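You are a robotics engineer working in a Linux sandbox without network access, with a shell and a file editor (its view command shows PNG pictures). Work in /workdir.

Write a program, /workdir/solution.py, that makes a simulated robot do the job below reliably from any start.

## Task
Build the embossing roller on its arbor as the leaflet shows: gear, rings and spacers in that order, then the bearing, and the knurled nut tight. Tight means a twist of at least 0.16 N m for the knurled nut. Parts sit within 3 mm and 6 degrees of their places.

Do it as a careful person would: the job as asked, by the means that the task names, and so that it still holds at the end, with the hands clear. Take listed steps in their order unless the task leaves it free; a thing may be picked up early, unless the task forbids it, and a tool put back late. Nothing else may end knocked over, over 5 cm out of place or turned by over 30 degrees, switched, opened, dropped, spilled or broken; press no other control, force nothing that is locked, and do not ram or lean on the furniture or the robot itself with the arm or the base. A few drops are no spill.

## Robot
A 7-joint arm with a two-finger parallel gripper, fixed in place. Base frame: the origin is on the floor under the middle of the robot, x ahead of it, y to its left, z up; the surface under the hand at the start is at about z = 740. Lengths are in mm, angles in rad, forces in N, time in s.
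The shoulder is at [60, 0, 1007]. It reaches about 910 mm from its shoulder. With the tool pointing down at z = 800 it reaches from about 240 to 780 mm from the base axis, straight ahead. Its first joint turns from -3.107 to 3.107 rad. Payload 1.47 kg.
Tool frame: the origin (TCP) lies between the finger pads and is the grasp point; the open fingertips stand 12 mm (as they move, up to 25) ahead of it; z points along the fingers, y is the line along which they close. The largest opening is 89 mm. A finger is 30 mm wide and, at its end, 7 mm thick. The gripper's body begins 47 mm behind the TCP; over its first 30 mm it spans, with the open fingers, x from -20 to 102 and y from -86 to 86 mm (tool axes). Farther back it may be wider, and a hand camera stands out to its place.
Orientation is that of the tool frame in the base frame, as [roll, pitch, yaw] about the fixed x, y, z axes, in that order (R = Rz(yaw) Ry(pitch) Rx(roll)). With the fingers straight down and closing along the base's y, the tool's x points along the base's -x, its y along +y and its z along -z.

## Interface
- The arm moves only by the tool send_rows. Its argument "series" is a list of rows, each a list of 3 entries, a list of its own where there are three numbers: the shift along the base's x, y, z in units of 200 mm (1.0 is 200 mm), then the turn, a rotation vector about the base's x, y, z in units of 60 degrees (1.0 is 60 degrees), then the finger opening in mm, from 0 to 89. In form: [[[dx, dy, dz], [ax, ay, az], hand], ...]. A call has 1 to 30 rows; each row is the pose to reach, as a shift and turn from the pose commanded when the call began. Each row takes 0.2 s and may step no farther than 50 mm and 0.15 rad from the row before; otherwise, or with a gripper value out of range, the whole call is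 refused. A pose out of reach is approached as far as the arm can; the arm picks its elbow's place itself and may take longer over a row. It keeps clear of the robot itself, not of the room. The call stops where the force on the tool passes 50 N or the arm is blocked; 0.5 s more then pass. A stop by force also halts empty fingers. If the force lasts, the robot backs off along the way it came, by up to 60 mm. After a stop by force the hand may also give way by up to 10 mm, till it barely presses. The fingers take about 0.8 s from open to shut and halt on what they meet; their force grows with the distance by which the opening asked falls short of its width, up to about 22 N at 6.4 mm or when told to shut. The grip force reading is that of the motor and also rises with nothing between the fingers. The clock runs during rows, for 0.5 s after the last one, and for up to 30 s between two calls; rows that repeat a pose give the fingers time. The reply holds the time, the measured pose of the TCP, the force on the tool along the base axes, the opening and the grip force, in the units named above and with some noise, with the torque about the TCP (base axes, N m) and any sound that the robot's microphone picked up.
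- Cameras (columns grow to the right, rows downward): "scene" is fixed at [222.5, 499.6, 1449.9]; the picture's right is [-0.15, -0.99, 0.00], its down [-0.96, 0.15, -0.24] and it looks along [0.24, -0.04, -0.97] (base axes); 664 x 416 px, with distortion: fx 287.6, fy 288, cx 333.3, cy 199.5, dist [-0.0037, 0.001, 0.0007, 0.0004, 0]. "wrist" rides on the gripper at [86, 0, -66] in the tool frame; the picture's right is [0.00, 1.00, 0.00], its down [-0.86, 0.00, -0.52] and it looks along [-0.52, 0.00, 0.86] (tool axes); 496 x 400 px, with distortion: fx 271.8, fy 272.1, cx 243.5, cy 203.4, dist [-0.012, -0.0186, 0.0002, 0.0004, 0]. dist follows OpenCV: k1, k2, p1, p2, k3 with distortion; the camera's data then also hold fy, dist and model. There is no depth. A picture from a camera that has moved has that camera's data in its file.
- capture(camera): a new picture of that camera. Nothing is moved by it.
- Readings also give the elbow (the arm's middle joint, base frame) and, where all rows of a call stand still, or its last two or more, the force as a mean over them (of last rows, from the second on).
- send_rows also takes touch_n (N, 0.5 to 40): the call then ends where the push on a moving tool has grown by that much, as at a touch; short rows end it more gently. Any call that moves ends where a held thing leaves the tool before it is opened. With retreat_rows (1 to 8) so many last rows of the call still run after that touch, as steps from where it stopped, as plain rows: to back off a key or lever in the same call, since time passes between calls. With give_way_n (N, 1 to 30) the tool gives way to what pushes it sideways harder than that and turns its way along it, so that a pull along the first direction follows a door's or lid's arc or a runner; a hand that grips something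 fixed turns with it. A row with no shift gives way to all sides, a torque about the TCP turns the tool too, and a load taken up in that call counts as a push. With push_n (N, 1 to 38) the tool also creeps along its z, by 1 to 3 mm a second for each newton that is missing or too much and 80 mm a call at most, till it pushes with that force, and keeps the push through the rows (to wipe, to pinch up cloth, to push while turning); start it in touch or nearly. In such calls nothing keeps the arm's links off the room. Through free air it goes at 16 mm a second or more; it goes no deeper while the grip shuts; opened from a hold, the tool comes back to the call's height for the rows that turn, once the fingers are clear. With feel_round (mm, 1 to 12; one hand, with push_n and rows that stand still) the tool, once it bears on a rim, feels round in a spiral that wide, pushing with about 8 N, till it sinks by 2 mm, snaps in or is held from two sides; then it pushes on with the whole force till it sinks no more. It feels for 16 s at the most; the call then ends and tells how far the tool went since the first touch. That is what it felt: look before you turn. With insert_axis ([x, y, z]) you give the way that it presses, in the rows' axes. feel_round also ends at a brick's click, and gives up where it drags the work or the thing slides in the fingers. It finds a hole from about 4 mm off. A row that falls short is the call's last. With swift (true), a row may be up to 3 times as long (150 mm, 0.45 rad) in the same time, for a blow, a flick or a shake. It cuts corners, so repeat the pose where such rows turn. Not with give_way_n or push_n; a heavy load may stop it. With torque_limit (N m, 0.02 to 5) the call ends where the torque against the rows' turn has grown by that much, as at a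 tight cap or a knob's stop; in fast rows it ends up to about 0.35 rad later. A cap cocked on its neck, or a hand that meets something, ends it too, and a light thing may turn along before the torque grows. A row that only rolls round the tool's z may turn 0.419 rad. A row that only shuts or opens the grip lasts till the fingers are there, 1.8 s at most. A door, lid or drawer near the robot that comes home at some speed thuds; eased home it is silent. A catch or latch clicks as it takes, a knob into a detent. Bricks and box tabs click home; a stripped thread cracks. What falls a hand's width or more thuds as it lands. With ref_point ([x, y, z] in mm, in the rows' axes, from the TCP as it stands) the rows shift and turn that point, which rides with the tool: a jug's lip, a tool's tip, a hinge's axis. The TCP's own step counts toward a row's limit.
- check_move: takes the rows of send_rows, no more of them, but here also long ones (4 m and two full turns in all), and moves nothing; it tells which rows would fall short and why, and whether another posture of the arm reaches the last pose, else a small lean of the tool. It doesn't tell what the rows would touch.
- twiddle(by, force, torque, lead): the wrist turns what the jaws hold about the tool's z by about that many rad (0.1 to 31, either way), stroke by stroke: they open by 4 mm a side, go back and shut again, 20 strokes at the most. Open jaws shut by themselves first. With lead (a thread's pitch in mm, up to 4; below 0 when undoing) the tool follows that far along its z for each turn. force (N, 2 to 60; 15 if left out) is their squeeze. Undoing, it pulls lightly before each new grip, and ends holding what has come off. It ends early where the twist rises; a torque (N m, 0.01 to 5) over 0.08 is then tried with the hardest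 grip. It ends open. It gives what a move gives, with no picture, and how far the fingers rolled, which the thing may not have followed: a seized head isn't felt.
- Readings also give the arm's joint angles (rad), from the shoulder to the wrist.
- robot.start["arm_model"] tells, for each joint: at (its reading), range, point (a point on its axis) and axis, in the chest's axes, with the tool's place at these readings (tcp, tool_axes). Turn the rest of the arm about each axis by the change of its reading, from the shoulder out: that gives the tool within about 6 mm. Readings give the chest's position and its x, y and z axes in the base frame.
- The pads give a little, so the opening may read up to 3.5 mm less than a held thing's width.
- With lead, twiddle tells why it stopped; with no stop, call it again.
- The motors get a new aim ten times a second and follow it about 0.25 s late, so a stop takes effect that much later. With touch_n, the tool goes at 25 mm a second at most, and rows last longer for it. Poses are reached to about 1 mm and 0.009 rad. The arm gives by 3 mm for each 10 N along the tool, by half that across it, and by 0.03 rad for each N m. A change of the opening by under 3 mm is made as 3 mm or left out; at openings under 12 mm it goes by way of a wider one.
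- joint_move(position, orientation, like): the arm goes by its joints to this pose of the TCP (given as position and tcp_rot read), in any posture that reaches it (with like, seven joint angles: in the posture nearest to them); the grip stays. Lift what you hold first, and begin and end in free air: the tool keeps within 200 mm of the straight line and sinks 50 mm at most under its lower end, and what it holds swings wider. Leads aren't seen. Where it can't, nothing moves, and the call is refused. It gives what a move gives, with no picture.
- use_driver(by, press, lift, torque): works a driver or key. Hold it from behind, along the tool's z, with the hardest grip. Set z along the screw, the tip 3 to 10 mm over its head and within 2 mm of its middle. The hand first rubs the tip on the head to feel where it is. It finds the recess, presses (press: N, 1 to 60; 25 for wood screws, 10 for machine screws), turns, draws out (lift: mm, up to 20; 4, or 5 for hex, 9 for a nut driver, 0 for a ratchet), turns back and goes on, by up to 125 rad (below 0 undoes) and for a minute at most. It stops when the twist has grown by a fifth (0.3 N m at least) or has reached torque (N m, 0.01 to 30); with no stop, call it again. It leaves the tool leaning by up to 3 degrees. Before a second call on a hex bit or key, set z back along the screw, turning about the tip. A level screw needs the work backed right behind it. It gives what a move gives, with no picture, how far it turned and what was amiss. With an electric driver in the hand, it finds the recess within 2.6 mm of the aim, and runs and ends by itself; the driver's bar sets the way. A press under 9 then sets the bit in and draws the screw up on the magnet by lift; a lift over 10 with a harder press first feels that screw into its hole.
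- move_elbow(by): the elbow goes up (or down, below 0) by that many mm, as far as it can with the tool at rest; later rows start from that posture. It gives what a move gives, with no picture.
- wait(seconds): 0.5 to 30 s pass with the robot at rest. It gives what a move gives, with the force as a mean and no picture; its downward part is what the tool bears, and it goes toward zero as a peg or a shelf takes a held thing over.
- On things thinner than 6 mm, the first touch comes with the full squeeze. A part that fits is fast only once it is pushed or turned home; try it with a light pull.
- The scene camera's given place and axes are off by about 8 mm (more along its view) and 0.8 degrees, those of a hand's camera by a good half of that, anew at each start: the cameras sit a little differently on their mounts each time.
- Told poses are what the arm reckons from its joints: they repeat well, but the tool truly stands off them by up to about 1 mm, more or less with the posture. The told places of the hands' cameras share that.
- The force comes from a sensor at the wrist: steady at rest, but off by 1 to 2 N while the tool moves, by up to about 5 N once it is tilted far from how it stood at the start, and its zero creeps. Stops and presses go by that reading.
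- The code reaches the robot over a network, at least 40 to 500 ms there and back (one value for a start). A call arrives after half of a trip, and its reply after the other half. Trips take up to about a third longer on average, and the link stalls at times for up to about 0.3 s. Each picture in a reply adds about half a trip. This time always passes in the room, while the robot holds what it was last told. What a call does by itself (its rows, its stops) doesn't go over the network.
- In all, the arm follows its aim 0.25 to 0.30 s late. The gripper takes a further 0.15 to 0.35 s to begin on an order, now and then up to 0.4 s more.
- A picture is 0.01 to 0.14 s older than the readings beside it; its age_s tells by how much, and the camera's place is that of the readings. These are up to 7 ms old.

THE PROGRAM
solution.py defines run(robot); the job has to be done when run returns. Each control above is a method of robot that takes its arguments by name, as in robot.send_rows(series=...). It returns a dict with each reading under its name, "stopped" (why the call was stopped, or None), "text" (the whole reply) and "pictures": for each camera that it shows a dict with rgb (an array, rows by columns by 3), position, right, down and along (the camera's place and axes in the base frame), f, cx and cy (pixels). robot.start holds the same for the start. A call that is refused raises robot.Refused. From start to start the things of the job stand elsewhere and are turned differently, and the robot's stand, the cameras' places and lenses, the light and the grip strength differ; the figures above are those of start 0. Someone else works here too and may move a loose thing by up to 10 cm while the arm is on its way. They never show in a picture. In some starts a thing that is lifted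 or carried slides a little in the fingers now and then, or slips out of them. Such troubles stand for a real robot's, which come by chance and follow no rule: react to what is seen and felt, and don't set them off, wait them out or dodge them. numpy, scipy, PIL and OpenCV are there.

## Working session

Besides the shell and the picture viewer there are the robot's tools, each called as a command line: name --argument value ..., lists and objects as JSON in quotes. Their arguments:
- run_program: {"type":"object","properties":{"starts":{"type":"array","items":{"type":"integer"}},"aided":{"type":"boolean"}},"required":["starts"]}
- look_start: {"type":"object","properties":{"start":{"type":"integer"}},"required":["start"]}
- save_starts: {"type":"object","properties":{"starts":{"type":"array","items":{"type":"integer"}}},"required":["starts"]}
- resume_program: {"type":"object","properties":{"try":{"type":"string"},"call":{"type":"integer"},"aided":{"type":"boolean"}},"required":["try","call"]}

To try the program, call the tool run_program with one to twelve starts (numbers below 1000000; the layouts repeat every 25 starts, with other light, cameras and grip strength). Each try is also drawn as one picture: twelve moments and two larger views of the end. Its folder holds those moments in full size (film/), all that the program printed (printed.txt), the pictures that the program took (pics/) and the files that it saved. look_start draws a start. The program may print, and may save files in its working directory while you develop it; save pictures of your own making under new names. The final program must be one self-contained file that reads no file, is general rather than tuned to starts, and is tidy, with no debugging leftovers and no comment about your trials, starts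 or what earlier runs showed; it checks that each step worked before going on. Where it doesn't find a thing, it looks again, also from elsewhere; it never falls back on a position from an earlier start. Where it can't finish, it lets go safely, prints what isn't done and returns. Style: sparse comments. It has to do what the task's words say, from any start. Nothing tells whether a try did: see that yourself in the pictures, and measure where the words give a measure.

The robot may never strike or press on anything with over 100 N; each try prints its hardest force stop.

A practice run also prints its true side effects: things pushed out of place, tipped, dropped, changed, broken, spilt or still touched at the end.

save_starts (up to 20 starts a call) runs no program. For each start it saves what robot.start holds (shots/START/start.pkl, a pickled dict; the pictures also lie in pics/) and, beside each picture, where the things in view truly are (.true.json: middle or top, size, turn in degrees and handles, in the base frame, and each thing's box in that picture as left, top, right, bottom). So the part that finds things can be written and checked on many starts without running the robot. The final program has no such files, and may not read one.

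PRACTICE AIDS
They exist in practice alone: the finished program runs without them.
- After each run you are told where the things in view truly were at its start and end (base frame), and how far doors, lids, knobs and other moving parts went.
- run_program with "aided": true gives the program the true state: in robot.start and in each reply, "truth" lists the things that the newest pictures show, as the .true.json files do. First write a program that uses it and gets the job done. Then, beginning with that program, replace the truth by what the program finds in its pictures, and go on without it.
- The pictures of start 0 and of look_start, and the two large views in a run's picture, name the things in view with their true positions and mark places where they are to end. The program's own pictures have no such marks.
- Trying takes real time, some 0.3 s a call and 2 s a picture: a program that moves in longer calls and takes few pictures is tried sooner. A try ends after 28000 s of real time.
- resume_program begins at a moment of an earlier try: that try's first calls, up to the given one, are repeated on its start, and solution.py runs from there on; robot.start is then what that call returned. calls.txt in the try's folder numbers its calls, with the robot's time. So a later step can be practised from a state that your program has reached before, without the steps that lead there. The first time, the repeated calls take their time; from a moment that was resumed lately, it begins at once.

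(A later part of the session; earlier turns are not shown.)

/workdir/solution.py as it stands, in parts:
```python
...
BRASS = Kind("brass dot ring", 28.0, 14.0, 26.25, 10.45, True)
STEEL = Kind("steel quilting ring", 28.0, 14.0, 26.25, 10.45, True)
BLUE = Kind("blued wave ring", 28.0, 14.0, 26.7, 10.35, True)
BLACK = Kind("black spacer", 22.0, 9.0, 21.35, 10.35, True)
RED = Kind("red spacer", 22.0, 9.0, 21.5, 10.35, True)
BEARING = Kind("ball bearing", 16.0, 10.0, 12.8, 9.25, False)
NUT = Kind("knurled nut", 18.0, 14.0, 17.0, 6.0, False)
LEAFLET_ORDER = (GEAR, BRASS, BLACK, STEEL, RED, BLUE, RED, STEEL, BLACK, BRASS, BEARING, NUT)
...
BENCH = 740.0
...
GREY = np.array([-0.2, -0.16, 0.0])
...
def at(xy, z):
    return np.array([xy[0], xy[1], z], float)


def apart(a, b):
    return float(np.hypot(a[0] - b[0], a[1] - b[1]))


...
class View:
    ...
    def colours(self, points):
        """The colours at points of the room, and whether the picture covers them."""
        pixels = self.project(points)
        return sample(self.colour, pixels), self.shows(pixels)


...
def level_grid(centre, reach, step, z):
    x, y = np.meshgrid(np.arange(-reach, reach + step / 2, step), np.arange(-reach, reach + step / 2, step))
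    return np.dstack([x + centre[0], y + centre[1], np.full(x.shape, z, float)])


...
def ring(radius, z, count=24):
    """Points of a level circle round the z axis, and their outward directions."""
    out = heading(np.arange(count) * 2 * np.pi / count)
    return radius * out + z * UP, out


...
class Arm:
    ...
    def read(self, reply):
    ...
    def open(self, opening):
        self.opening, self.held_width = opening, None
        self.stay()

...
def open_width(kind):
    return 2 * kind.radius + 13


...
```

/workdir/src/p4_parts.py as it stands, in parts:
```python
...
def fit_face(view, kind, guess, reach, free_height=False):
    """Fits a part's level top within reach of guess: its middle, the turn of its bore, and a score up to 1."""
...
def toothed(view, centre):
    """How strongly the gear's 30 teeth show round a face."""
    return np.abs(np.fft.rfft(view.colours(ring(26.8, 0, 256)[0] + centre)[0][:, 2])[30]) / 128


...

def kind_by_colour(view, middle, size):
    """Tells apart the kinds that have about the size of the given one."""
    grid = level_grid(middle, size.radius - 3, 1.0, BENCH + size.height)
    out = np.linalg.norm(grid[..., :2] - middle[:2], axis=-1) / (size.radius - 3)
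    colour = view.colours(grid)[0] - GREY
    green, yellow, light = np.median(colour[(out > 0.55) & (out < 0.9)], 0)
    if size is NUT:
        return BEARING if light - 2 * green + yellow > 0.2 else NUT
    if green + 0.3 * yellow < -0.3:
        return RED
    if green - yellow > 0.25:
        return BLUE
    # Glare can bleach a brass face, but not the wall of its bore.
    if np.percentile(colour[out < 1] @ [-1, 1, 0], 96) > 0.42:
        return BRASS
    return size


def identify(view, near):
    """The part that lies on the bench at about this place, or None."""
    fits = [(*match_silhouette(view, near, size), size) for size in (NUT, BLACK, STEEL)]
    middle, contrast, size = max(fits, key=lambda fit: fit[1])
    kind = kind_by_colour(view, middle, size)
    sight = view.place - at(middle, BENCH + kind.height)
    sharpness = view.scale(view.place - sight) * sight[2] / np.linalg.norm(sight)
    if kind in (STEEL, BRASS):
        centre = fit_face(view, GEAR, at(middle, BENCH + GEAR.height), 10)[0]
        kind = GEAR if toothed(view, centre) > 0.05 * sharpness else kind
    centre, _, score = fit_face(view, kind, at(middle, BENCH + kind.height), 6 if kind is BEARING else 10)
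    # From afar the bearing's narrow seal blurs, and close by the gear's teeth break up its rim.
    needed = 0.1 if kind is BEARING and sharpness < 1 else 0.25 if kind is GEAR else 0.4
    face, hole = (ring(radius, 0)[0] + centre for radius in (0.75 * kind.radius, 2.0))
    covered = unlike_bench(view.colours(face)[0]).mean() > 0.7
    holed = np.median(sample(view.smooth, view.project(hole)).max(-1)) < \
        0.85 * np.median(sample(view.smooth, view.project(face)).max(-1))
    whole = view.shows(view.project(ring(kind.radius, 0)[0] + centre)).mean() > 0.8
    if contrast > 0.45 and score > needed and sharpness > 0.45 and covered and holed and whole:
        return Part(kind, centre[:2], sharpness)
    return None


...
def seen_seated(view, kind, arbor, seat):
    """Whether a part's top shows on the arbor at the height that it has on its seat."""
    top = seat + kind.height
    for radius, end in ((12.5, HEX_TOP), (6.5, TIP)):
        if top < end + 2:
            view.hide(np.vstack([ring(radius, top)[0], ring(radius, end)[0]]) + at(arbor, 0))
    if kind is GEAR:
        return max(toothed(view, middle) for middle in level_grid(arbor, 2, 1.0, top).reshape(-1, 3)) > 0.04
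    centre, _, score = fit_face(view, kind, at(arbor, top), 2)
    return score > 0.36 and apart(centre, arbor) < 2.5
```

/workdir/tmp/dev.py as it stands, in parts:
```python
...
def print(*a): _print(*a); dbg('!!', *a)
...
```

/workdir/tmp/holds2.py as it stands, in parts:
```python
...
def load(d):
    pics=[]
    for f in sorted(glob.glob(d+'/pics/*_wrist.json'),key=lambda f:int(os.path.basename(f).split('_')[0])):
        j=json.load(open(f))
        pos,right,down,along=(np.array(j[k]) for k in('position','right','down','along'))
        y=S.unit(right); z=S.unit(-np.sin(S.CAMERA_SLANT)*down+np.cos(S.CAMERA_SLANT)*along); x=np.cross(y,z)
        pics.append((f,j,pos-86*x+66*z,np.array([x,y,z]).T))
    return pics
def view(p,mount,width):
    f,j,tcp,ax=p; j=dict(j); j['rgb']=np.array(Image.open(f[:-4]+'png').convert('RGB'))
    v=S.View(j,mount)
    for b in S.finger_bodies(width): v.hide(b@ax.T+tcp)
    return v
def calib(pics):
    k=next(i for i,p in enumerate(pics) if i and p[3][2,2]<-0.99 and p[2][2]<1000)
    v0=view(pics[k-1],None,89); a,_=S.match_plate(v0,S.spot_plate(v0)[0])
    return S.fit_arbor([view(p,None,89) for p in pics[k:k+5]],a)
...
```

```bash
cd /workdir && sed -i 's/@ \[-1, 1, 0\], 96) > 0.42/@ [-1, 1, 0], 96) > 0.5/' src/p4_parts.py && cat src/p*.py > solution.py && cat > tmp/seateval.py <<'E'
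import sys
sys.path.insert(0,'/workdir/tmp')
from holds2 import *
from multiprocessing import Pool
cv2.setNumThreads(1)
np.set_printoptions(precision=2,suppress=True,linewidth=200)
O=S.LEAFLET_ORDER; SEATS=S.SEAT+np.cumsum([0]+[k.height for k in O])
def groups(d):
    pics=load(d); arbor,mount,q=calib(pics); G=[]; prev=False
    for p in pics[8:]:
        near=S.apart(p[2],arbor)<8 and p[2][2]<1000 and p[3][2,2]<-0.99
        if near and not prev: G.append([])
        if near: G[-1].append(p)
        prev=near
    return pics,arbor,mount,G
def one(d):
    if ':' in open(d+'/printed.txt').read(): return []
    pics,arbor,mount,G=groups(d)
    if len(G)!=12: return []
    rows=[]
    for k,p in [(-1,pics[4])]+[(k,p) for k,g in enumerate(G) for p in g[1:2]]:
        for n in (k,k+1):
            if not 0<=n<12: continue
            v=view(p,mount,S.open_width(O[k])); kind=O[n]; ok=S.seen_seated(v,kind,arbor,SEATS[n]); top=SEATS[n+1]
            c,_,sc=S.fit_face(v,kind,S.at(arbor,top),2)
            col,seen=v.colours(S.ring(0.78*kind.radius,0,48)[0]+S.at(arbor,top))
            if kind is S.GEAR: sc=max(S.toothed(v,m) for m in S.level_grid(arbor,2,1.0,top).reshape(-1,3))
            rows.append((d[-12:],n,n==k,ok,sc,S.apart(c,arbor),*np.median(col[seen]-S.GREY,0)))
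    return rows
if __name__=='__main__':
    with Pool(2) as P: R=sum(P.map(one,sorted(sum([glob.glob('/workdir/runs/'+a) for a in sys.argv[1:]],[])),1),[])
    pickle.dump(R,open('/workdir/tmp/seat.pkl','wb'))
    F=np.array([r[1:] for r in R],float); pc=lambda x:np.percentile(x,[0,50,100])
    for n in range(12):
        a,b=F[(F[:,0]==n)&(F[:,1]==1)],F[(F[:,0]==n)&(F[:,1]==0)]
        print(O[n].name[:5],f'there {int(a[:,2].sum())}/{len(a)}',pc(a[:,3]),pc(a[:,4]),f'| absent {int(b[:,2].sum())}/{len(b)}',pc(b[:,3]),pc(b[:,4]))
E
time python tmp/seateval.py '013_*' '015_*' '017_*' '018_*' '019_*' '020_*'
```

```text
drive there 34/34 [0.14 0.26 0.41] [0.09 0.97 4.17] | absent 0/34 [0.   0.01 0.01] [2.95 3.77 7.02]
brass there 34/34 [0.5  0.68 0.87] [0.15 0.56 1.8 ] | absent 0/34 [0.26 0.41 0.69] [3.15 5.13 5.79]
black there 33/34 [0.44 0.82 0.91] [0.05 0.53 2.93] | absent 0/34 [0.13 0.35 0.46] [2.46 4.15 6.17]
steel there 34/34 [0.44 0.79 0.88] [0.14 0.57 1.56] | absent 5/34 [0.19 0.3  0.43] [0.53 2.14 7.24]
red s there 34/34 [0.71 0.86 0.95] [0.12 0.47 1.17] | absent 0/34 [0.12 0.3  0.43] [1.95 4.09 5.18]
blued there 34/34 [0.46 0.66 0.81] [0.17 0.84 1.41] | absent 0/34 [0.07 0.17 0.27] [0.92 2.15 5.48]
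red s there 33/34 [0.35 0.68 0.88] [0.15 0.86 2.19] | absent 0/34 [0.11 0.29 0.48] [2.29 4.16 5.88]
steel there 34/34 [0.52 0.85 0.94] [0.11 0.47 1.27] | absent 0/34 [0.09 0.17 0.27] [0.31 3.61 6.14]
black there 34/34 [0.67 0.86 0.92] [0.04 0.37 0.79] | absent 0/34 [0.19 0.34 0.47] [0.51 4.85 6.46]
brass there 34/34 [0.67 0.88 0.96] [0.1  0.39 1.03] | absent 0/34 [0.09 0.17 0.26] [0.43 1.41 3.78]
ball  there 34/34 [0.98 0.98 0.98] [0.03 0.36 1.31] | absent 0/34 [0.11 0.23 0.33] [0.9  2.41 4.88]
knurl there 34/34 [0.46 0.7  0.85] [0.83 1.31 1.87] | absent 0/34 [0.06 0.16 0.31] [0.57 2.13 4.34]
real	0m29.140s
user	0m55.958s
sys	0m1.054s
```

```bash
cd /workdir && python - <<'E'
import pickle,numpy as np,sys
np.set_printoptions(precision=2,suppress=True,linewidth=200)
import solution as S
F=np.array([r[1:] for r in pickle.load(open('tmp/seat.pkl','rb'))],float); pc=lambda x:np.percentile(x,[0,100])
for n in range(1,12):
    a,b=F[(F[:,0]==n)&(F[:,1]==1)],F[(F[:,0]==n)&(F[:,1]==0)]
    f=lambda a:f"red{pc(a[:,5]+.3*a[:,6])} warm{pc(a[:,6]-a[:,5])} l{pc(a[:,7])}"
    print(S.LEAFLET_ORDER[n].name[:5],f(a),'| absent',f(b))
E
```

```text
brass red[-0.04  0.02] warm[0.46 0.96] l[0.08 0.29] | absent red[-0.05  0.05] warm[0.03 0.17] l[0.24 0.49]
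black red[-0.04  0.07] warm[-0.08 -0.02] l[-1.01 -0.73] | absent red[-0.03  0.02] warm[0.5  1.07] l[0.02 0.24]
steel red[-0.03  0.06] warm[-0.07  0.04] l[0.21 0.44] | absent red[-0.02  0.08] warm[0.01 0.11] l[-0.67 -0.28]
red s red[-1.04 -0.73] warm[0.87 1.24] l[-1.02 -0.69] | absent red[-0.02  0.06] warm[-0.07  0.03] l[0.16 0.4 ]
blued red[0.36 0.8 ] warm[-1.48 -0.86] l[-0.43 -0.09] | absent red[-0.54 -0.25] warm[0.34 0.7 ] l[-0.56 -0.14]
red s red[-1.03 -0.74] warm[0.88 1.19] l[-0.97 -0.67] | absent red[0.4  0.94] warm[-1.59 -0.93] l[-0.6  -0.17]
steel red[-0.03  0.06] warm[-0.07  0.07] l[0.23 0.49] | absent red[-0.64  0.05] warm[0.09 0.83] l[-0.77 -0.31]
black red[-0.04  0.07] warm[-0.08 -0.03] l[-0.97 -0.68] | absent red[-0.03  0.06] warm[-0.07  0.06] l[0.21 0.48]
brass red[-0.06  0.02] warm[0.27 0.79] l[0.23 0.47] | absent red[0.01 0.18] warm[-0.06  0.04] l[-0.41  0.09]
ball  red[-0.38 -0.14] warm[0.24 1.04] l[-0.12  0.23] | absent red[-0.06  0.02] warm[0.22 0.65] l[0.21 0.45]
knurl red[-0.03  0.08] warm[-0.1  -0.04] l[-1.07 -0.18] | absent red[0.02 0.12] warm[0.08 0.18] l[-0.04  0.16]
```

```bash
cd /workdir && python - <<'E'
p='src/p4_parts.py'; s=open(p).read()
old=s[s.index("def kind_by_colour"):s.index("def identify")]
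new='''def coloured_kind(green, yellow, brassy):
    """The kind that has a top of this colour, or None for a grey one."""
    if green + 0.3 * yellow < -0.3:
        return RED
    if green - yellow > 0.25:
        return BLUE
    return BRASS if brassy else None


def kind_by_colour(view, middle, size):
    """Tells apart the kinds that have about the size of the given one."""
    grid = level_grid(middle, size.radius - 3, 1.0, BENCH + size.height)
    out = np.linalg.norm(grid[..., :2] - middle[:2], axis=-1) / (size.radius - 3)
    colour = view.colours(grid)[0] - GREY
    green, yellow, light = np.median(colour[(out > 0.55) & (out < 0.9)], 0)
    if size is NUT:
        return BEARING if light - 2 * green + yellow > 0.2 else NUT
    # Glare can bleach a brass face, but not the wall of its bore.
    return coloured_kind(green, yellow, np.percentile(colour[out < 1] @ [-1, 1, 0], 96) > 0.5) or size


'''
s=s.replace(old,new)
old=s[s.index("    centre, _, score = fit_face(view, kind, at(arbor, top), 2)"):]
new='''    colour, seen = view.colours(ring(0.78 * kind.radius, 0, 48)[0] + at(arbor, top))
    if kind.hexagonal and seen.any():
        green, yellow, light = np.median(colour[seen] - GREY, 0)
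        if kind is not (coloured_kind(green, yellow, yellow - green > 0.22) or (STEEL if light > -0.1 else BLACK)):
            return False
    centre, _, score = fit_face(view, kind, at(arbor, top), 2)
    return score > (0.6 if kind is BEARING else 0.36) and apart(centre, arbor) < 2.5


'''
s=s.replace(old,new); open(p,'w').write(s)
E
tail -22 src/p4_parts.py; cat src/p*.py > solution.py; awk 'length>120' solution.py; python tmp/seateval.py '013_*' '015_*' '017_*' '018_*' '019_*' '020_*' | sed 's/\[[^]]*\]//g'
```

```text
        if all(apart(near, other.place) > other.kind.radius + 10 for other in parts):
            parts += filter(None, [identify(view, near)])
    return parts


def seen_seated(view, kind, arbor, seat):
    """Whether a part's top shows on the arbor at the height that it has on its seat."""
    top = seat + kind.height
    for radius, end in ((12.5, HEX_TOP), (6.5, TIP)):
        if top < end + 2:
            view.hide(np.vstack([ring(radius, top)[0], ring(radius, end)[0]]) + at(arbor, 0))
    if kind is GEAR:
        return max(toothed(view, middle) for middle in level_grid(arbor, 2, 1.0, top).reshape(-1, 3)) > 0.04
    colour, seen = view.colours(ring(0.78 * kind.radius, 0, 48)[0] + at(arbor, top))
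    if kind.hexagonal and seen.any():
        green, yellow, light = np.median(colour[seen] - GREY, 0)
        if kind is not (coloured_kind(green, yellow, yellow - green > 0.22) or (STEEL if light > -0.1 else BLACK)):
            return False
    centre, _, score = fit_face(view, kind, at(arbor, top), 2)
    return score > (0.6 if kind is BEARING else 0.36) and apart(centre, arbor) < 2.5


drive there 34/34   | absent 0/34  
brass there 34/34   | absent 0/34  
black there 33/34   | absent 0/34  
steel there 34/34   | absent 0/34  
red s there 34/34   | absent 0/34  
blued there 34/34   | absent 0/34  
red s there 33/34   | absent 0/34  
steel there 34/34   | absent 0/34  
black there 34/34   | absent 0/34  
brass there 34/34   | absent 0/34  
ball  there 34/34   | absent 0/34  
knurl there 34/34   | absent 0/34  
```

run_program --starts '[523,623,620,621,622,600,601,603,606,607,609,611]'

```text
start 523: the program ran to its end; ended at 767 s after 405 calls; force stops 0; side effects: none; picture: runs/021_start523/film.png
truly, at the start (base frame, mm): drive gear middle [437.0, 442.0, 746.0], turned -13.0 degrees; brass dot ring middle [578.0, 456.0, 747.0], turned 163.0 degrees; black spacer middle [482.0, 227.0, 744.0], turned -170.0 degrees; steel quilting ring middle [624.0, 197.0, 747.0], turned -101.0 degrees; red spacer middle [589.0, 543.0, 744.0], turned -13.0 degrees; blued wave ring middle [686.0, 598.0, 747.0], turned -10.0 degrees; red spacer middle [690.0, 291.0, 744.0], turned 22.0 degrees; steel quilting ring middle [524.0, 681.0, 747.0], turned 23.0 degrees; black spacer middle [676.0, 506.0, 744.0], turned 39.0 degrees; brass dot ring middle [582.0, 61.0, 747.0], turned 168.0 degrees; ball bearing middle [463.0, 295.0, 745.0], turned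 -59.0 degrees; knurled nut middle [423.0, 78.0, 747.0], turned -128.0 degrees
truly, at the end (base frame, mm): drive gear middle [560.0, 300.0, 786.0], turned -30.0 degrees; brass dot ring middle [560.0, 300.0, 799.0], turned 150.0 degrees; black spacer middle [560.0, 300.0, 810.0], turned -30.0 degrees; steel quilting ring middle [560.0, 301.0, 822.0], turned -30.0 degrees; red spacer middle [560.0, 300.0, 856.0], turned -28.0 degrees; blued wave ring middle [560.0, 300.0, 845.0], turned -30.0 degrees; steel quilting ring middle [560.0, 300.0, 868.0], turned 28.0 degrees; black spacer middle [560.0, 300.0, 879.0], turned 28.0 degrees; brass dot ring middle [560.0, 300.0, 891.0], turned -152.0 degrees; ball bearing middle [560.0, 301.0, 903.0], turned -70.0 degrees; knurled nut middle [560.0, 300.0, 916.0], turned -109.0 degrees; leaflet middle [854.0, 497.0, 873.0], turned -87.0 degrees
blued wave ring: it slipped out of the fingers
red spacer: the fingers did not close on it
steel quilting ring: it slipped out of the fingers
black spacer: it slipped out of the fingers
The roller is built and its nut is tight.

start 623: the program ran to its end; ended at 787 s after 379 calls; force stops 0; side effects: none; picture: runs/021_start623/film.png
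truly, at the start (base frame, mm): drive gear middle [437.0, 442.0, 746.0], turned -13.0 degrees; brass dot ring middle [578.0, 456.0, 747.0], turned 163.0 degrees; black spacer middle [482.0, 227.0, 744.0], turned -170.0 degrees; steel quilting ring middle [624.0, 197.0, 747.0], turned -101.0 degrees; red spacer middle [589.0, 543.0, 744.0], turned -13.0 degrees; blued wave ring middle [686.0, 598.0, 747.0], turned -10.0 degrees; red spacer middle [690.0, 291.0, 744.0], turned 22.0 degrees; steel quilting ring middle [524.0, 681.0, 747.0], turned 23.0 degrees; black spacer middle [676.0, 506.0, 744.0], turned 39.0 degrees; brass dot ring middle [582.0, 61.0, 747.0], turned 168.0 degrees; ball bearing middle [463.0, 295.0, 745.0], turned -59.0 degrees; knurled nut middle [423.0, 78.0, 747.0], turned -128.0 degrees
truly, at the end (base frame, mm): drive gear middle [560.0, 300.0, 786.0], turned -31.0 degrees; brass dot ring middle [560.0, 300.0, 799.0], turned 150.0 degrees; steel quilting ring middle [560.0, 300.0, 822.0], turned -30.0 degrees; blued wave ring middle [560.0, 300.0, 845.0], turned -32.0 degrees; steel quilting ring middle [560.0, 300.0, 868.0], turned -29.0 degrees; black spacer middle [560.0, 300.0, 879.0], turned 30.0 degrees; brass dot ring middle [560.0, 300.0, 891.0], turned -151.0 degrees; ball bearing middle [560.0, 301.0, 903.0], turned -45.0 degrees; knurled nut middle [560.0, 300.0, 916.0], turned -90.0 degrees; leaflet middle [854.0, 497.0, 873.0], turned -87.0 degrees
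steel quilting ring: it slipped out of the fingers
knurled nut: it slipped out of the fingers
The roller is built and its nut is tight.

start 620: the program ran to its end; ended at 656 s after 285 calls; force stops 0; side effects: none; picture: runs/021_start620/film.png
truly, at the start (base frame, mm): drive gear middle [500.0, 207.0, 746.0], turned 81.0 degrees; brass dot ring middle [68.0, 610.0, 747.0], turned 149.0 degrees; black spacer middle [251.0, 474.0, 744.0], turned 154.0 degrees; steel quilting ring middle [534.0, 449.0, 747.0], turned -160.0 degrees; red spacer middle [387.0, 346.0, 744.0], turned -120.0 degrees; blued wave ring middle [173.0, 725.0, 747.0], turned 169.0 degrees; red spacer middle [646.0, 349.0, 744.0], turned 7.0 degrees; steel quilting ring middle [387.0, 608.0, 747.0], turned 49.0 degrees; black spacer middle [5.0, 675.0, 744.0], turned 117.0 degrees; brass dot ring middle [526.0, 311.0, 747.0], turned -155.0 degrees; ball bearing middle [138.0, 522.0, 745.0], turned -112.0 degrees; knurled nut middle [280.0, 369.0, 747.0], turned 69.0 degrees
truly, at the end (base frame, mm): drive gear middle [325.0, 537.0, 786.0], turned 135.0 degrees; brass dot ring middle [325.0, 537.0, 799.0], turned 135.0 degrees; steel quilting ring middle [325.0, 538.0, 868.0], turned -165.0 degrees; blued wave ring middle [325.0, 538.0, 845.0], turned 135.0 degrees; steel quilting ring middle [325.0, 537.0, 822.0], turned 15.0 degrees; brass dot ring middle [326.0, 538.0, 891.0], turned -105.0 degrees; ball bearing middle [325.0, 538.0, 903.0], turned -130.0 degrees; knurled nut middle [325.0, 537.0, 916.0], turned 77.0 degrees; leaflet middle [425.0, 850.0, 873.0], turned -40.0 degrees
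The roller is built and its nut is tight.

start 621: the program ran to its end; ended at 674 s after 289 calls; force stops 0; side effects: none; picture: runs/021_start621/film.png
truly, at the start (base frame, mm): drive gear middle [293.0, 148.0, 746.0], turned -87.0 degrees; brass dot ring middle [422.0, 553.0, 747.0], turned -179.0 degrees; black spacer middle [613.0, -100.0, 744.0], turned -158.0 degrees; steel quilting ring middle [452.0, 79.0, 747.0], turned 111.0 degrees; red spacer middle [350.0, 305.0, 744.0], turned 131.0 degrees; blued wave ring middle [539.0, 676.0, 747.0], turned 70.0 degrees; red spacer middle [524.0, 167.0, 744.0], turned 119.0 degrees; steel quilting ring middle [558.0, 469.0, 747.0], turned 145.0 degrees; black spacer middle [285.0, 410.0, 744.0], turned 83.0 degrees; brass dot ring middle [619.0, 69.0, 747.0], turned -88.0 degrees; ball bearing middle [568.0, 319.0, 745.0], turned -4.0 degrees; knurled nut middle [393.0, 172.0, 747.0], turned 22.0 degrees
truly, at the end (base frame, mm): drive gear middle [460.0, 300.0, 786.0], turned -90.0 degrees; brass dot ring middle [460.0, 300.0, 799.0], turned 150.0 degrees; steel quilting ring middle [460.0, 300.0, 868.0], turned 149.0 degrees; blued wave ring middle [460.0, 300.0, 845.0], turned 31.0 degrees; steel quilting ring middle [460.0, 300.0, 822.0], turned 30.0 degrees; brass dot ring middle [460.0, 300.0, 891.0], turned -30.0 degrees; ball bearing middle [460.0, 300.0, 903.0], turned 69.0 degrees; knurled nut middle [460.0, 300.0, 916.0], turned 34.0 degrees; leaflet middle [717.0, 531.0, 873.0], turned -88.0 degrees
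The roller is built and its nut is tight.

start 622: the program ran to its end; ended at 605 s after 302 calls; force stops 0; side effects: none; picture: runs/021_start622/film.png
truly, at the start (base frame, mm): drive gear middle [489.0, 175.0, 746.0], turned -143.0 degrees; brass dot ring middle [283.0, 453.0, 747.0], turned -60.0 degrees; black spacer middle [448.0, 38.0, 744.0], turned 68.0 degrees; steel quilting ring middle [705.0, 172.0, 747.0], turned -33.0 degrees; red spacer middle [279.0, 537.0, 744.0], turned -147.0 degrees; blued wave ring middle [335.0, 663.0, 747.0], turned 64.0 degrees; red spacer middle [581.0, 42.0, 744.0], turned 145.0 degrees; steel quilting ring middle [628.0, 391.0, 747.0], turned -70.0 degrees; black spacer middle [527.0, 446.0, 744.0], turned -89.0 degrees; brass dot ring middle [362.0, 174.0, 747.0], turned -104.0 degrees; ball bearing middle [449.0, 623.0, 745.0], turned -166.0 degrees; knurled nut middle [422.0, 458.0, 747.0], turned -102.0 degrees
truly, at the end (base frame, mm): drive gear middle [460.0, 350.0, 786.0], turned -150.0 degrees; brass dot ring middle [460.0, 350.0, 891.0], turned -90.0 degrees; steel quilting ring middle [460.0, 350.0, 868.0], turned -31.0 degrees; blued wave ring middle [460.0, 350.0, 845.0], turned 30.0 degrees; steel quilting ring middle [460.0, 350.0, 822.0], turned -150.0 degrees; brass dot ring middle [460.0, 350.0, 799.0], turned -89.0 degrees; ball bearing middle [460.0, 351.0, 903.0], turned 177.0 degrees; knurled nut middle [460.0, 350.0, 916.0], turned -128.0 degrees; leaflet middle [792.0, 545.0, 873.0], turned -90.0 degrees
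The roller is built and its nut is tight.

start 600: the program ran to its end; ended at 598 s after 269 calls; force stops 0; side effects: none; picture: runs/021_start600/film.png
truly, at the start (base frame, mm): drive gear middle [503.0, 169.0, 746.0], turned 95.0 degrees; brass dot ring middle [45.0, 440.0, 747.0], turned -132.0 degrees; black spacer middle [415.0, 250.0, 744.0], turned 131.0 degrees; steel quilting ring middle [497.0, 491.0, 747.0], turned -142.0 degrees; red spacer middle [217.0, 426.0, 744.0], turned 76.0 degrees; blued wave ring middle [22.0, 589.0, 747.0], turned 164.0 degrees; red spacer middle [534.0, 401.0, 744.0], turned 145.0 degrees; steel quilting ring middle [357.0, 579.0, 747.0], turned -4.0 degrees; black spacer middle [156.0, 521.0, 744.0], turned 145.0 degrees; brass dot ring middle [401.0, 387.0, 747.0], turned -55.0 degrees; ball bearing middle [341.0, 320.0, 745.0], turned 119.0 degrees; knurled nut middle [206.0, 563.0, 747.0], turned 39.0 degrees
truly, at the end (base frame, mm): drive gear middle [325.0, 467.0, 786.0], turned 135.0 degrees; brass dot ring middle [325.0, 467.0, 891.0], turned -165.0 degrees; steel quilting ring middle [326.0, 467.0, 868.0], turned -105.0 degrees; blued wave ring middle [325.0, 467.0, 845.0], turned 135.0 degrees; steel quilting ring middle [325.0, 467.0, 822.0], turned 75.0 degrees; brass dot ring middle [325.0, 467.0, 799.0], turned 15.0 degrees; ball bearing middle [325.0, 467.0, 903.0], turned 131.0 degrees; knurled nut middle [325.0, 467.0, 916.0], turned 11.0 degrees
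The roller is built and its nut is tight.

start 601: the program ran to its end; ended at 571 s after 284 calls; force stops 0; side effects: none; picture: runs/021_start601/film.png
truly, at the start (base frame, mm): drive gear middle [654.0, 283.0, 746.0], turned -116.0 degrees; brass dot ring middle [332.0, 615.0, 747.0], turned -133.0 degrees; black spacer middle [292.0, 280.0, 744.0], turned -178.0 degrees; steel quilting ring middle [533.0, 91.0, 747.0], turned -94.0 degrees; red spacer middle [567.0, 517.0, 744.0], turned 145.0 degrees; blued wave ring middle [573.0, 627.0, 747.0], turned -123.0 degrees; red spacer middle [418.0, 70.0, 744.0], turned -45.0 degrees; steel quilting ring middle [363.0, 252.0, 747.0], turned -4.0 degrees; black spacer middle [456.0, 490.0, 744.0], turned -36.0 degrees; brass dot ring middle [275.0, 439.0, 747.0], turned 148.0 degrees; ball bearing middle [328.0, 184.0, 745.0], turned -128.0 degrees; knurled nut middle [528.0, 443.0, 747.0], turned -58.0 degrees
truly, at the end (base frame, mm): drive gear middle [460.0, 350.0, 786.0], turned -90.0 degrees; brass dot ring middle [460.0, 351.0, 891.0], turned -150.0 degrees; black spacer middle [460.0, 350.0, 879.0], turned 148.0 degrees; steel quilting ring middle [460.0, 350.0, 868.0], turned -91.0 degrees; red spacer middle [460.0, 350.0, 833.0], turned 90.0 degrees; blued wave ring middle [460.0, 350.0, 845.0], turned -150.0 degrees; red spacer middle [460.0, 350.0, 856.0], turned -30.0 degrees; steel quilting ring middle [460.0, 350.0, 822.0], turned 30.0 degrees; black spacer middle [459.0, 350.0, 810.0], turned -30.0 degrees; brass dot ring middle [459.0, 350.0, 799.0], turned 150.0 degrees; ball bearing middle [460.0, 350.0, 903.0], turned -121.0 degrees; knurled nut middle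 [460.0, 350.0, 916.0], turned -57.0 degrees
The roller is built and its nut is tight.

start 603: the program ran to its end; ended at 622 s after 298 calls; force stops 0; side effects: none; picture: runs/021_start603/film.png
truly, at the start (base frame, mm): drive gear middle [657.0, 95.0, 746.0], turned 110.0 degrees; brass dot ring middle [323.0, 123.0, 747.0], turned 19.0 degrees; black spacer middle [413.0, 320.0, 744.0], turned -114.0 degrees; steel quilting ring middle [526.0, 0.0, 747.0], turned -110.0 degrees; red spacer middle [538.0, 552.0, 744.0], turned -151.0 degrees; blued wave ring middle [442.0, 641.0, 747.0], turned 1.0 degrees; red spacer middle [411.0, -87.0, 744.0], turned 14.0 degrees; steel quilting ring middle [633.0, 198.0, 747.0], turned -61.0 degrees; black spacer middle [539.0, 425.0, 744.0], turned -89.0 degrees; brass dot ring middle [638.0, 286.0, 747.0], turned -75.0 degrees; ball bearing middle [279.0, 247.0, 745.0], turned 91.0 degrees; knurled nut middle [414.0, 43.0, 747.0], turned -135.0 degrees
truly, at the end (base frame, mm): drive gear middle [460.0, 200.0, 786.0], turned 150.0 degrees; brass dot ring middle [460.0, 200.0, 799.0], turned 30.0 degrees; steel quilting ring middle [460.0, 200.0, 868.0], turned -90.0 degrees; blued wave ring middle [460.0, 200.0, 845.0], turned -30.0 degrees; steel quilting ring middle [460.0, 200.0, 822.0], turned -90.0 degrees; brass dot ring middle [460.0, 200.0, 891.0], turned 151.0 degrees; ball bearing middle [460.0, 200.0, 903.0], turned 69.0 degrees; knurled nut middle [460.0, 200.0, 916.0], turned -112.0 degrees
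The roller is built and its nut is tight.

start 606: the program ran to its end; ended at 563 s after 281 calls; force stops 0; side effects: none; picture: runs/021_start606/film.png
truly, at the start (base frame, mm): drive gear middle [737.0, 2.0, 746.0], turned 37.0 degrees; brass dot ring middle [560.0, 372.0, 747.0], turned -147.0 degrees; black spacer middle [561.0, 65.0, 744.0], turned -75.0 degrees; steel quilting ring middle [532.0, -134.0, 747.0], turned -13.0 degrees; red spacer middle [436.0, 501.0, 744.0], turned 147.0 degrees; blued wave ring middle [580.0, 182.0, 747.0], turned 136.0 degrees; red spacer middle [658.0, 94.0, 744.0], turned -139.0 degrees; steel quilting ring middle [454.0, 131.0, 747.0], turned -81.0 degrees; black spacer middle [362.0, 321.0, 744.0], turned -78.0 degrees; brass dot ring middle [319.0, 22.0, 747.0], turned -60.0 degrees; ball bearing middle [568.0, 526.0, 745.0], turned 26.0 degrees; knurled nut middle [342.0, 106.0, 747.0], turned 0.0 degrees
truly, at the end (base frame, mm): drive gear middle [510.0, 250.0, 786.0], turned 89.0 degrees; brass dot ring middle [510.0, 251.0, 799.0], turned -150.0 degrees; black spacer middle [510.0, 250.0, 879.0], turned -31.0 degrees; steel quilting ring middle [510.0, 250.0, 868.0], turned 31.0 degrees; red spacer middle [510.0, 250.0, 856.0], turned 150.0 degrees; blued wave ring middle [510.0, 250.0, 845.0], turned 150.0 degrees; steel quilting ring middle [510.0, 250.0, 822.0], turned -31.0 degrees; black spacer middle [510.0, 250.0, 810.0], turned -90.0 degrees; brass dot ring middle [510.0, 250.0, 891.0], turned -32.0 degrees; ball bearing middle [510.0, 250.0, 903.0], turned 9.0 degrees; knurled nut middle [510.0, 250.0, 916.0], turned 17.0 degrees; leaflet middle [796.0, 412.0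, 873.0], turned -101.0 degrees
The roller is built and its nut is tight.

start 607: the program ran to its end; ended at 843 s after 409 calls; force stops 0; side effects: none; picture: runs/021_start607/film.png
truly, at the start (base frame, mm): drive gear middle [368.0, -385.0, 746.0], turned -139.0 degrees; brass dot ring middle [371.0, -589.0, 747.0], turned -153.0 degrees; black spacer middle [286.0, -605.0, 744.0], turned -93.0 degrees; steel quilting ring middle [224.0, -324.0, 747.0], turned -121.0 degrees; red spacer middle [522.0, -497.0, 744.0], turned 150.0 degrees; blued wave ring middle [568.0, -593.0, 747.0], turned -122.0 degrees; red spacer middle [174.0, -469.0, 744.0], turned -44.0 degrees; steel quilting ring middle [341.0, -270.0, 747.0], turned -123.0 degrees; black spacer middle [496.0, -419.0, 744.0], turned 42.0 degrees; brass dot ring middle [268.0, -461.0, 747.0], turned 93.0 degrees; ball bearing middle [475.0, -285.0, 745.0], turned -54.0 degrees; knurled nut middle [568.0, -404.0, 747.0], turned 52.0 degrees
truly, at the end (base frame, mm): drive gear middle [400.0, -460.0, 786.0], turned -120.0 degrees; brass dot ring middle [400.0, -460.0, 891.0], turned -120.0 degrees; steel quilting ring middle [400.0, -460.0, 868.0], turned -120.0 degrees; blued wave ring middle [400.0, -460.0, 845.0], turned -120.0 degrees; steel quilting ring middle [400.0, -460.0, 822.0], turned -63.0 degrees; brass dot ring middle [400.0, -460.0, 799.0], turned 121.0 degrees; ball bearing middle [400.0, -460.0, 903.0], turned -72.0 degrees; knurled nut middle [400.0, -460.0, 916.0], turned 37.0 degrees
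steel quilting ring: it slipped out of the fingers
steel quilting ring: it slipped out of the fingers
red spacer: it slipped out of the fingers
black spacer: it slipped out of the fingers
The roller is built and its nut is tight.

start 609: the program ran to its end; ended at 649 s after 282 calls; force stops 0; side effects: none; picture: runs/021_start609/film.png
truly, at the start (base frame, mm): drive gear middle [435.0, 36.0, 746.0], turned -137.0 degrees; brass dot ring middle [319.0, 386.0, 747.0], turned 162.0 degrees; black spacer middle [509.0, -150.0, 744.0], turned -117.0 degrees; steel quilting ring middle [612.0, 213.0, 747.0], turned 59.0 degrees; red spacer middle [512.0, 384.0, 744.0], turned -9.0 degrees; blued wave ring middle [414.0, 583.0, 747.0], turned 109.0 degrees; red spacer middle [612.0, 107.0, 744.0], turned 8.0 degrees; steel quilting ring middle [622.0, 350.0, 747.0], turned -86.0 degrees; black spacer middle [402.0, 389.0, 744.0], turned 125.0 degrees; brass dot ring middle [610.0, -12.0, 747.0], turned 162.0 degrees; ball bearing middle [437.0, 138.0, 745.0], turned 50.0 degrees; knurled nut middle [427.0, -60.0, 747.0], turned -73.0 degrees
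truly, at the end (base frame, mm): drive gear middle [510.0, 250.0, 786.0], turned -90.0 degrees; brass dot ring middle [510.0, 250.0, 891.0], turned 152.0 degrees; black spacer middle [510.0, 250.0, 879.0], turned -91.0 degrees; steel quilting ring middle [510.0, 250.0, 822.0], turned 90.0 degrees; blued wave ring middle [510.0, 250.0, 845.0], turned 91.0 degrees; red spacer middle [510.0, 250.0, 856.0], turned 31.0 degrees; steel quilting ring middle [510.0, 250.0, 868.0], turned 150.0 degrees; black spacer middle [510.0, 250.0, 810.0], turned 90.0 degrees; brass dot ring middle [510.0, 250.0, 799.0], turned -150.0 degrees; ball bearing middle [511.0, 250.0, 903.0], turned 59.0 degrees; knurled nut middle [510.0, 250.0, 916.0], turned -27.0 degrees; leaflet middle [799.0, 467.0, 873.0], turned -98.0 degrees
The roller is built and its nut is tight.

start 611: the program ran to its end; ended at 603 s after 310 calls; force stops 0; side effects: none; picture: runs/021_start611/film.png
truly, at the start (base frame, mm): drive gear middle [561.0, 376.0, 746.0], turned -26.0 degrees; brass dot ring middle [469.0, 410.0, 747.0], turned 172.0 degrees; black spacer middle [405.0, 173.0, 744.0], turned 95.0 degrees; steel quilting ring middle [490.0, -192.0, 747.0], turned -176.0 degrees; red spacer middle [387.0, 290.0, 744.0], turned 15.0 degrees; blued wave ring middle [562.0, 521.0, 747.0], turned 85.0 degrees; red spacer middle [583.0, 109.0, 744.0], turned 43.0 degrees; steel quilting ring middle [383.0, 407.0, 747.0], turned 121.0 degrees; black spacer middle [603.0, 180.0, 744.0], turned 85.0 degrees; brass dot ring middle [673.0, 92.0, 747.0], turned 118.0 degrees; ball bearing middle [363.0, 492.0, 745.0], turned -19.0 degrees; knurled nut middle [398.0, 29.0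, 747.0], turned 18.0 degrees
truly, at the end (base frame, mm): drive gear middle [510.0, 250.0, 786.0], turned -30.0 degrees; brass dot ring middle [510.0, 250.0, 799.0], turned 150.0 degrees; black spacer middle [510.0, 250.0, 879.0], turned 150.0 degrees; steel quilting ring middle [510.0, 250.0, 868.0], turned -150.0 degrees; blued wave ring middle [510.0, 250.0, 845.0], turned 90.0 degrees; red spacer middle [510.0, 250.0, 856.0], turned 90.0 degrees; steel quilting ring middle [510.0, 250.0, 822.0], turned 91.0 degrees; brass dot ring middle [510.0, 251.0, 891.0], turned 150.0 degrees; ball bearing middle [510.0, 250.0, 903.0], turned -48.0 degrees; knurled nut middle [510.0, 250.0, 916.0], turned 54.0 degrees
drive gear: it has slid in the fingers
The roller is built and its nut is tight.
```

```bash
cd /workdir && mkdir -p tmp/v5 && cp src/p*.py tmp/v5/ && cmp solution.py runs/021_start611/solution.py && md5sum solution.py
```

```text
fee342ee687b4bb7b6d9d80fd8cb3eab  solution.py
```

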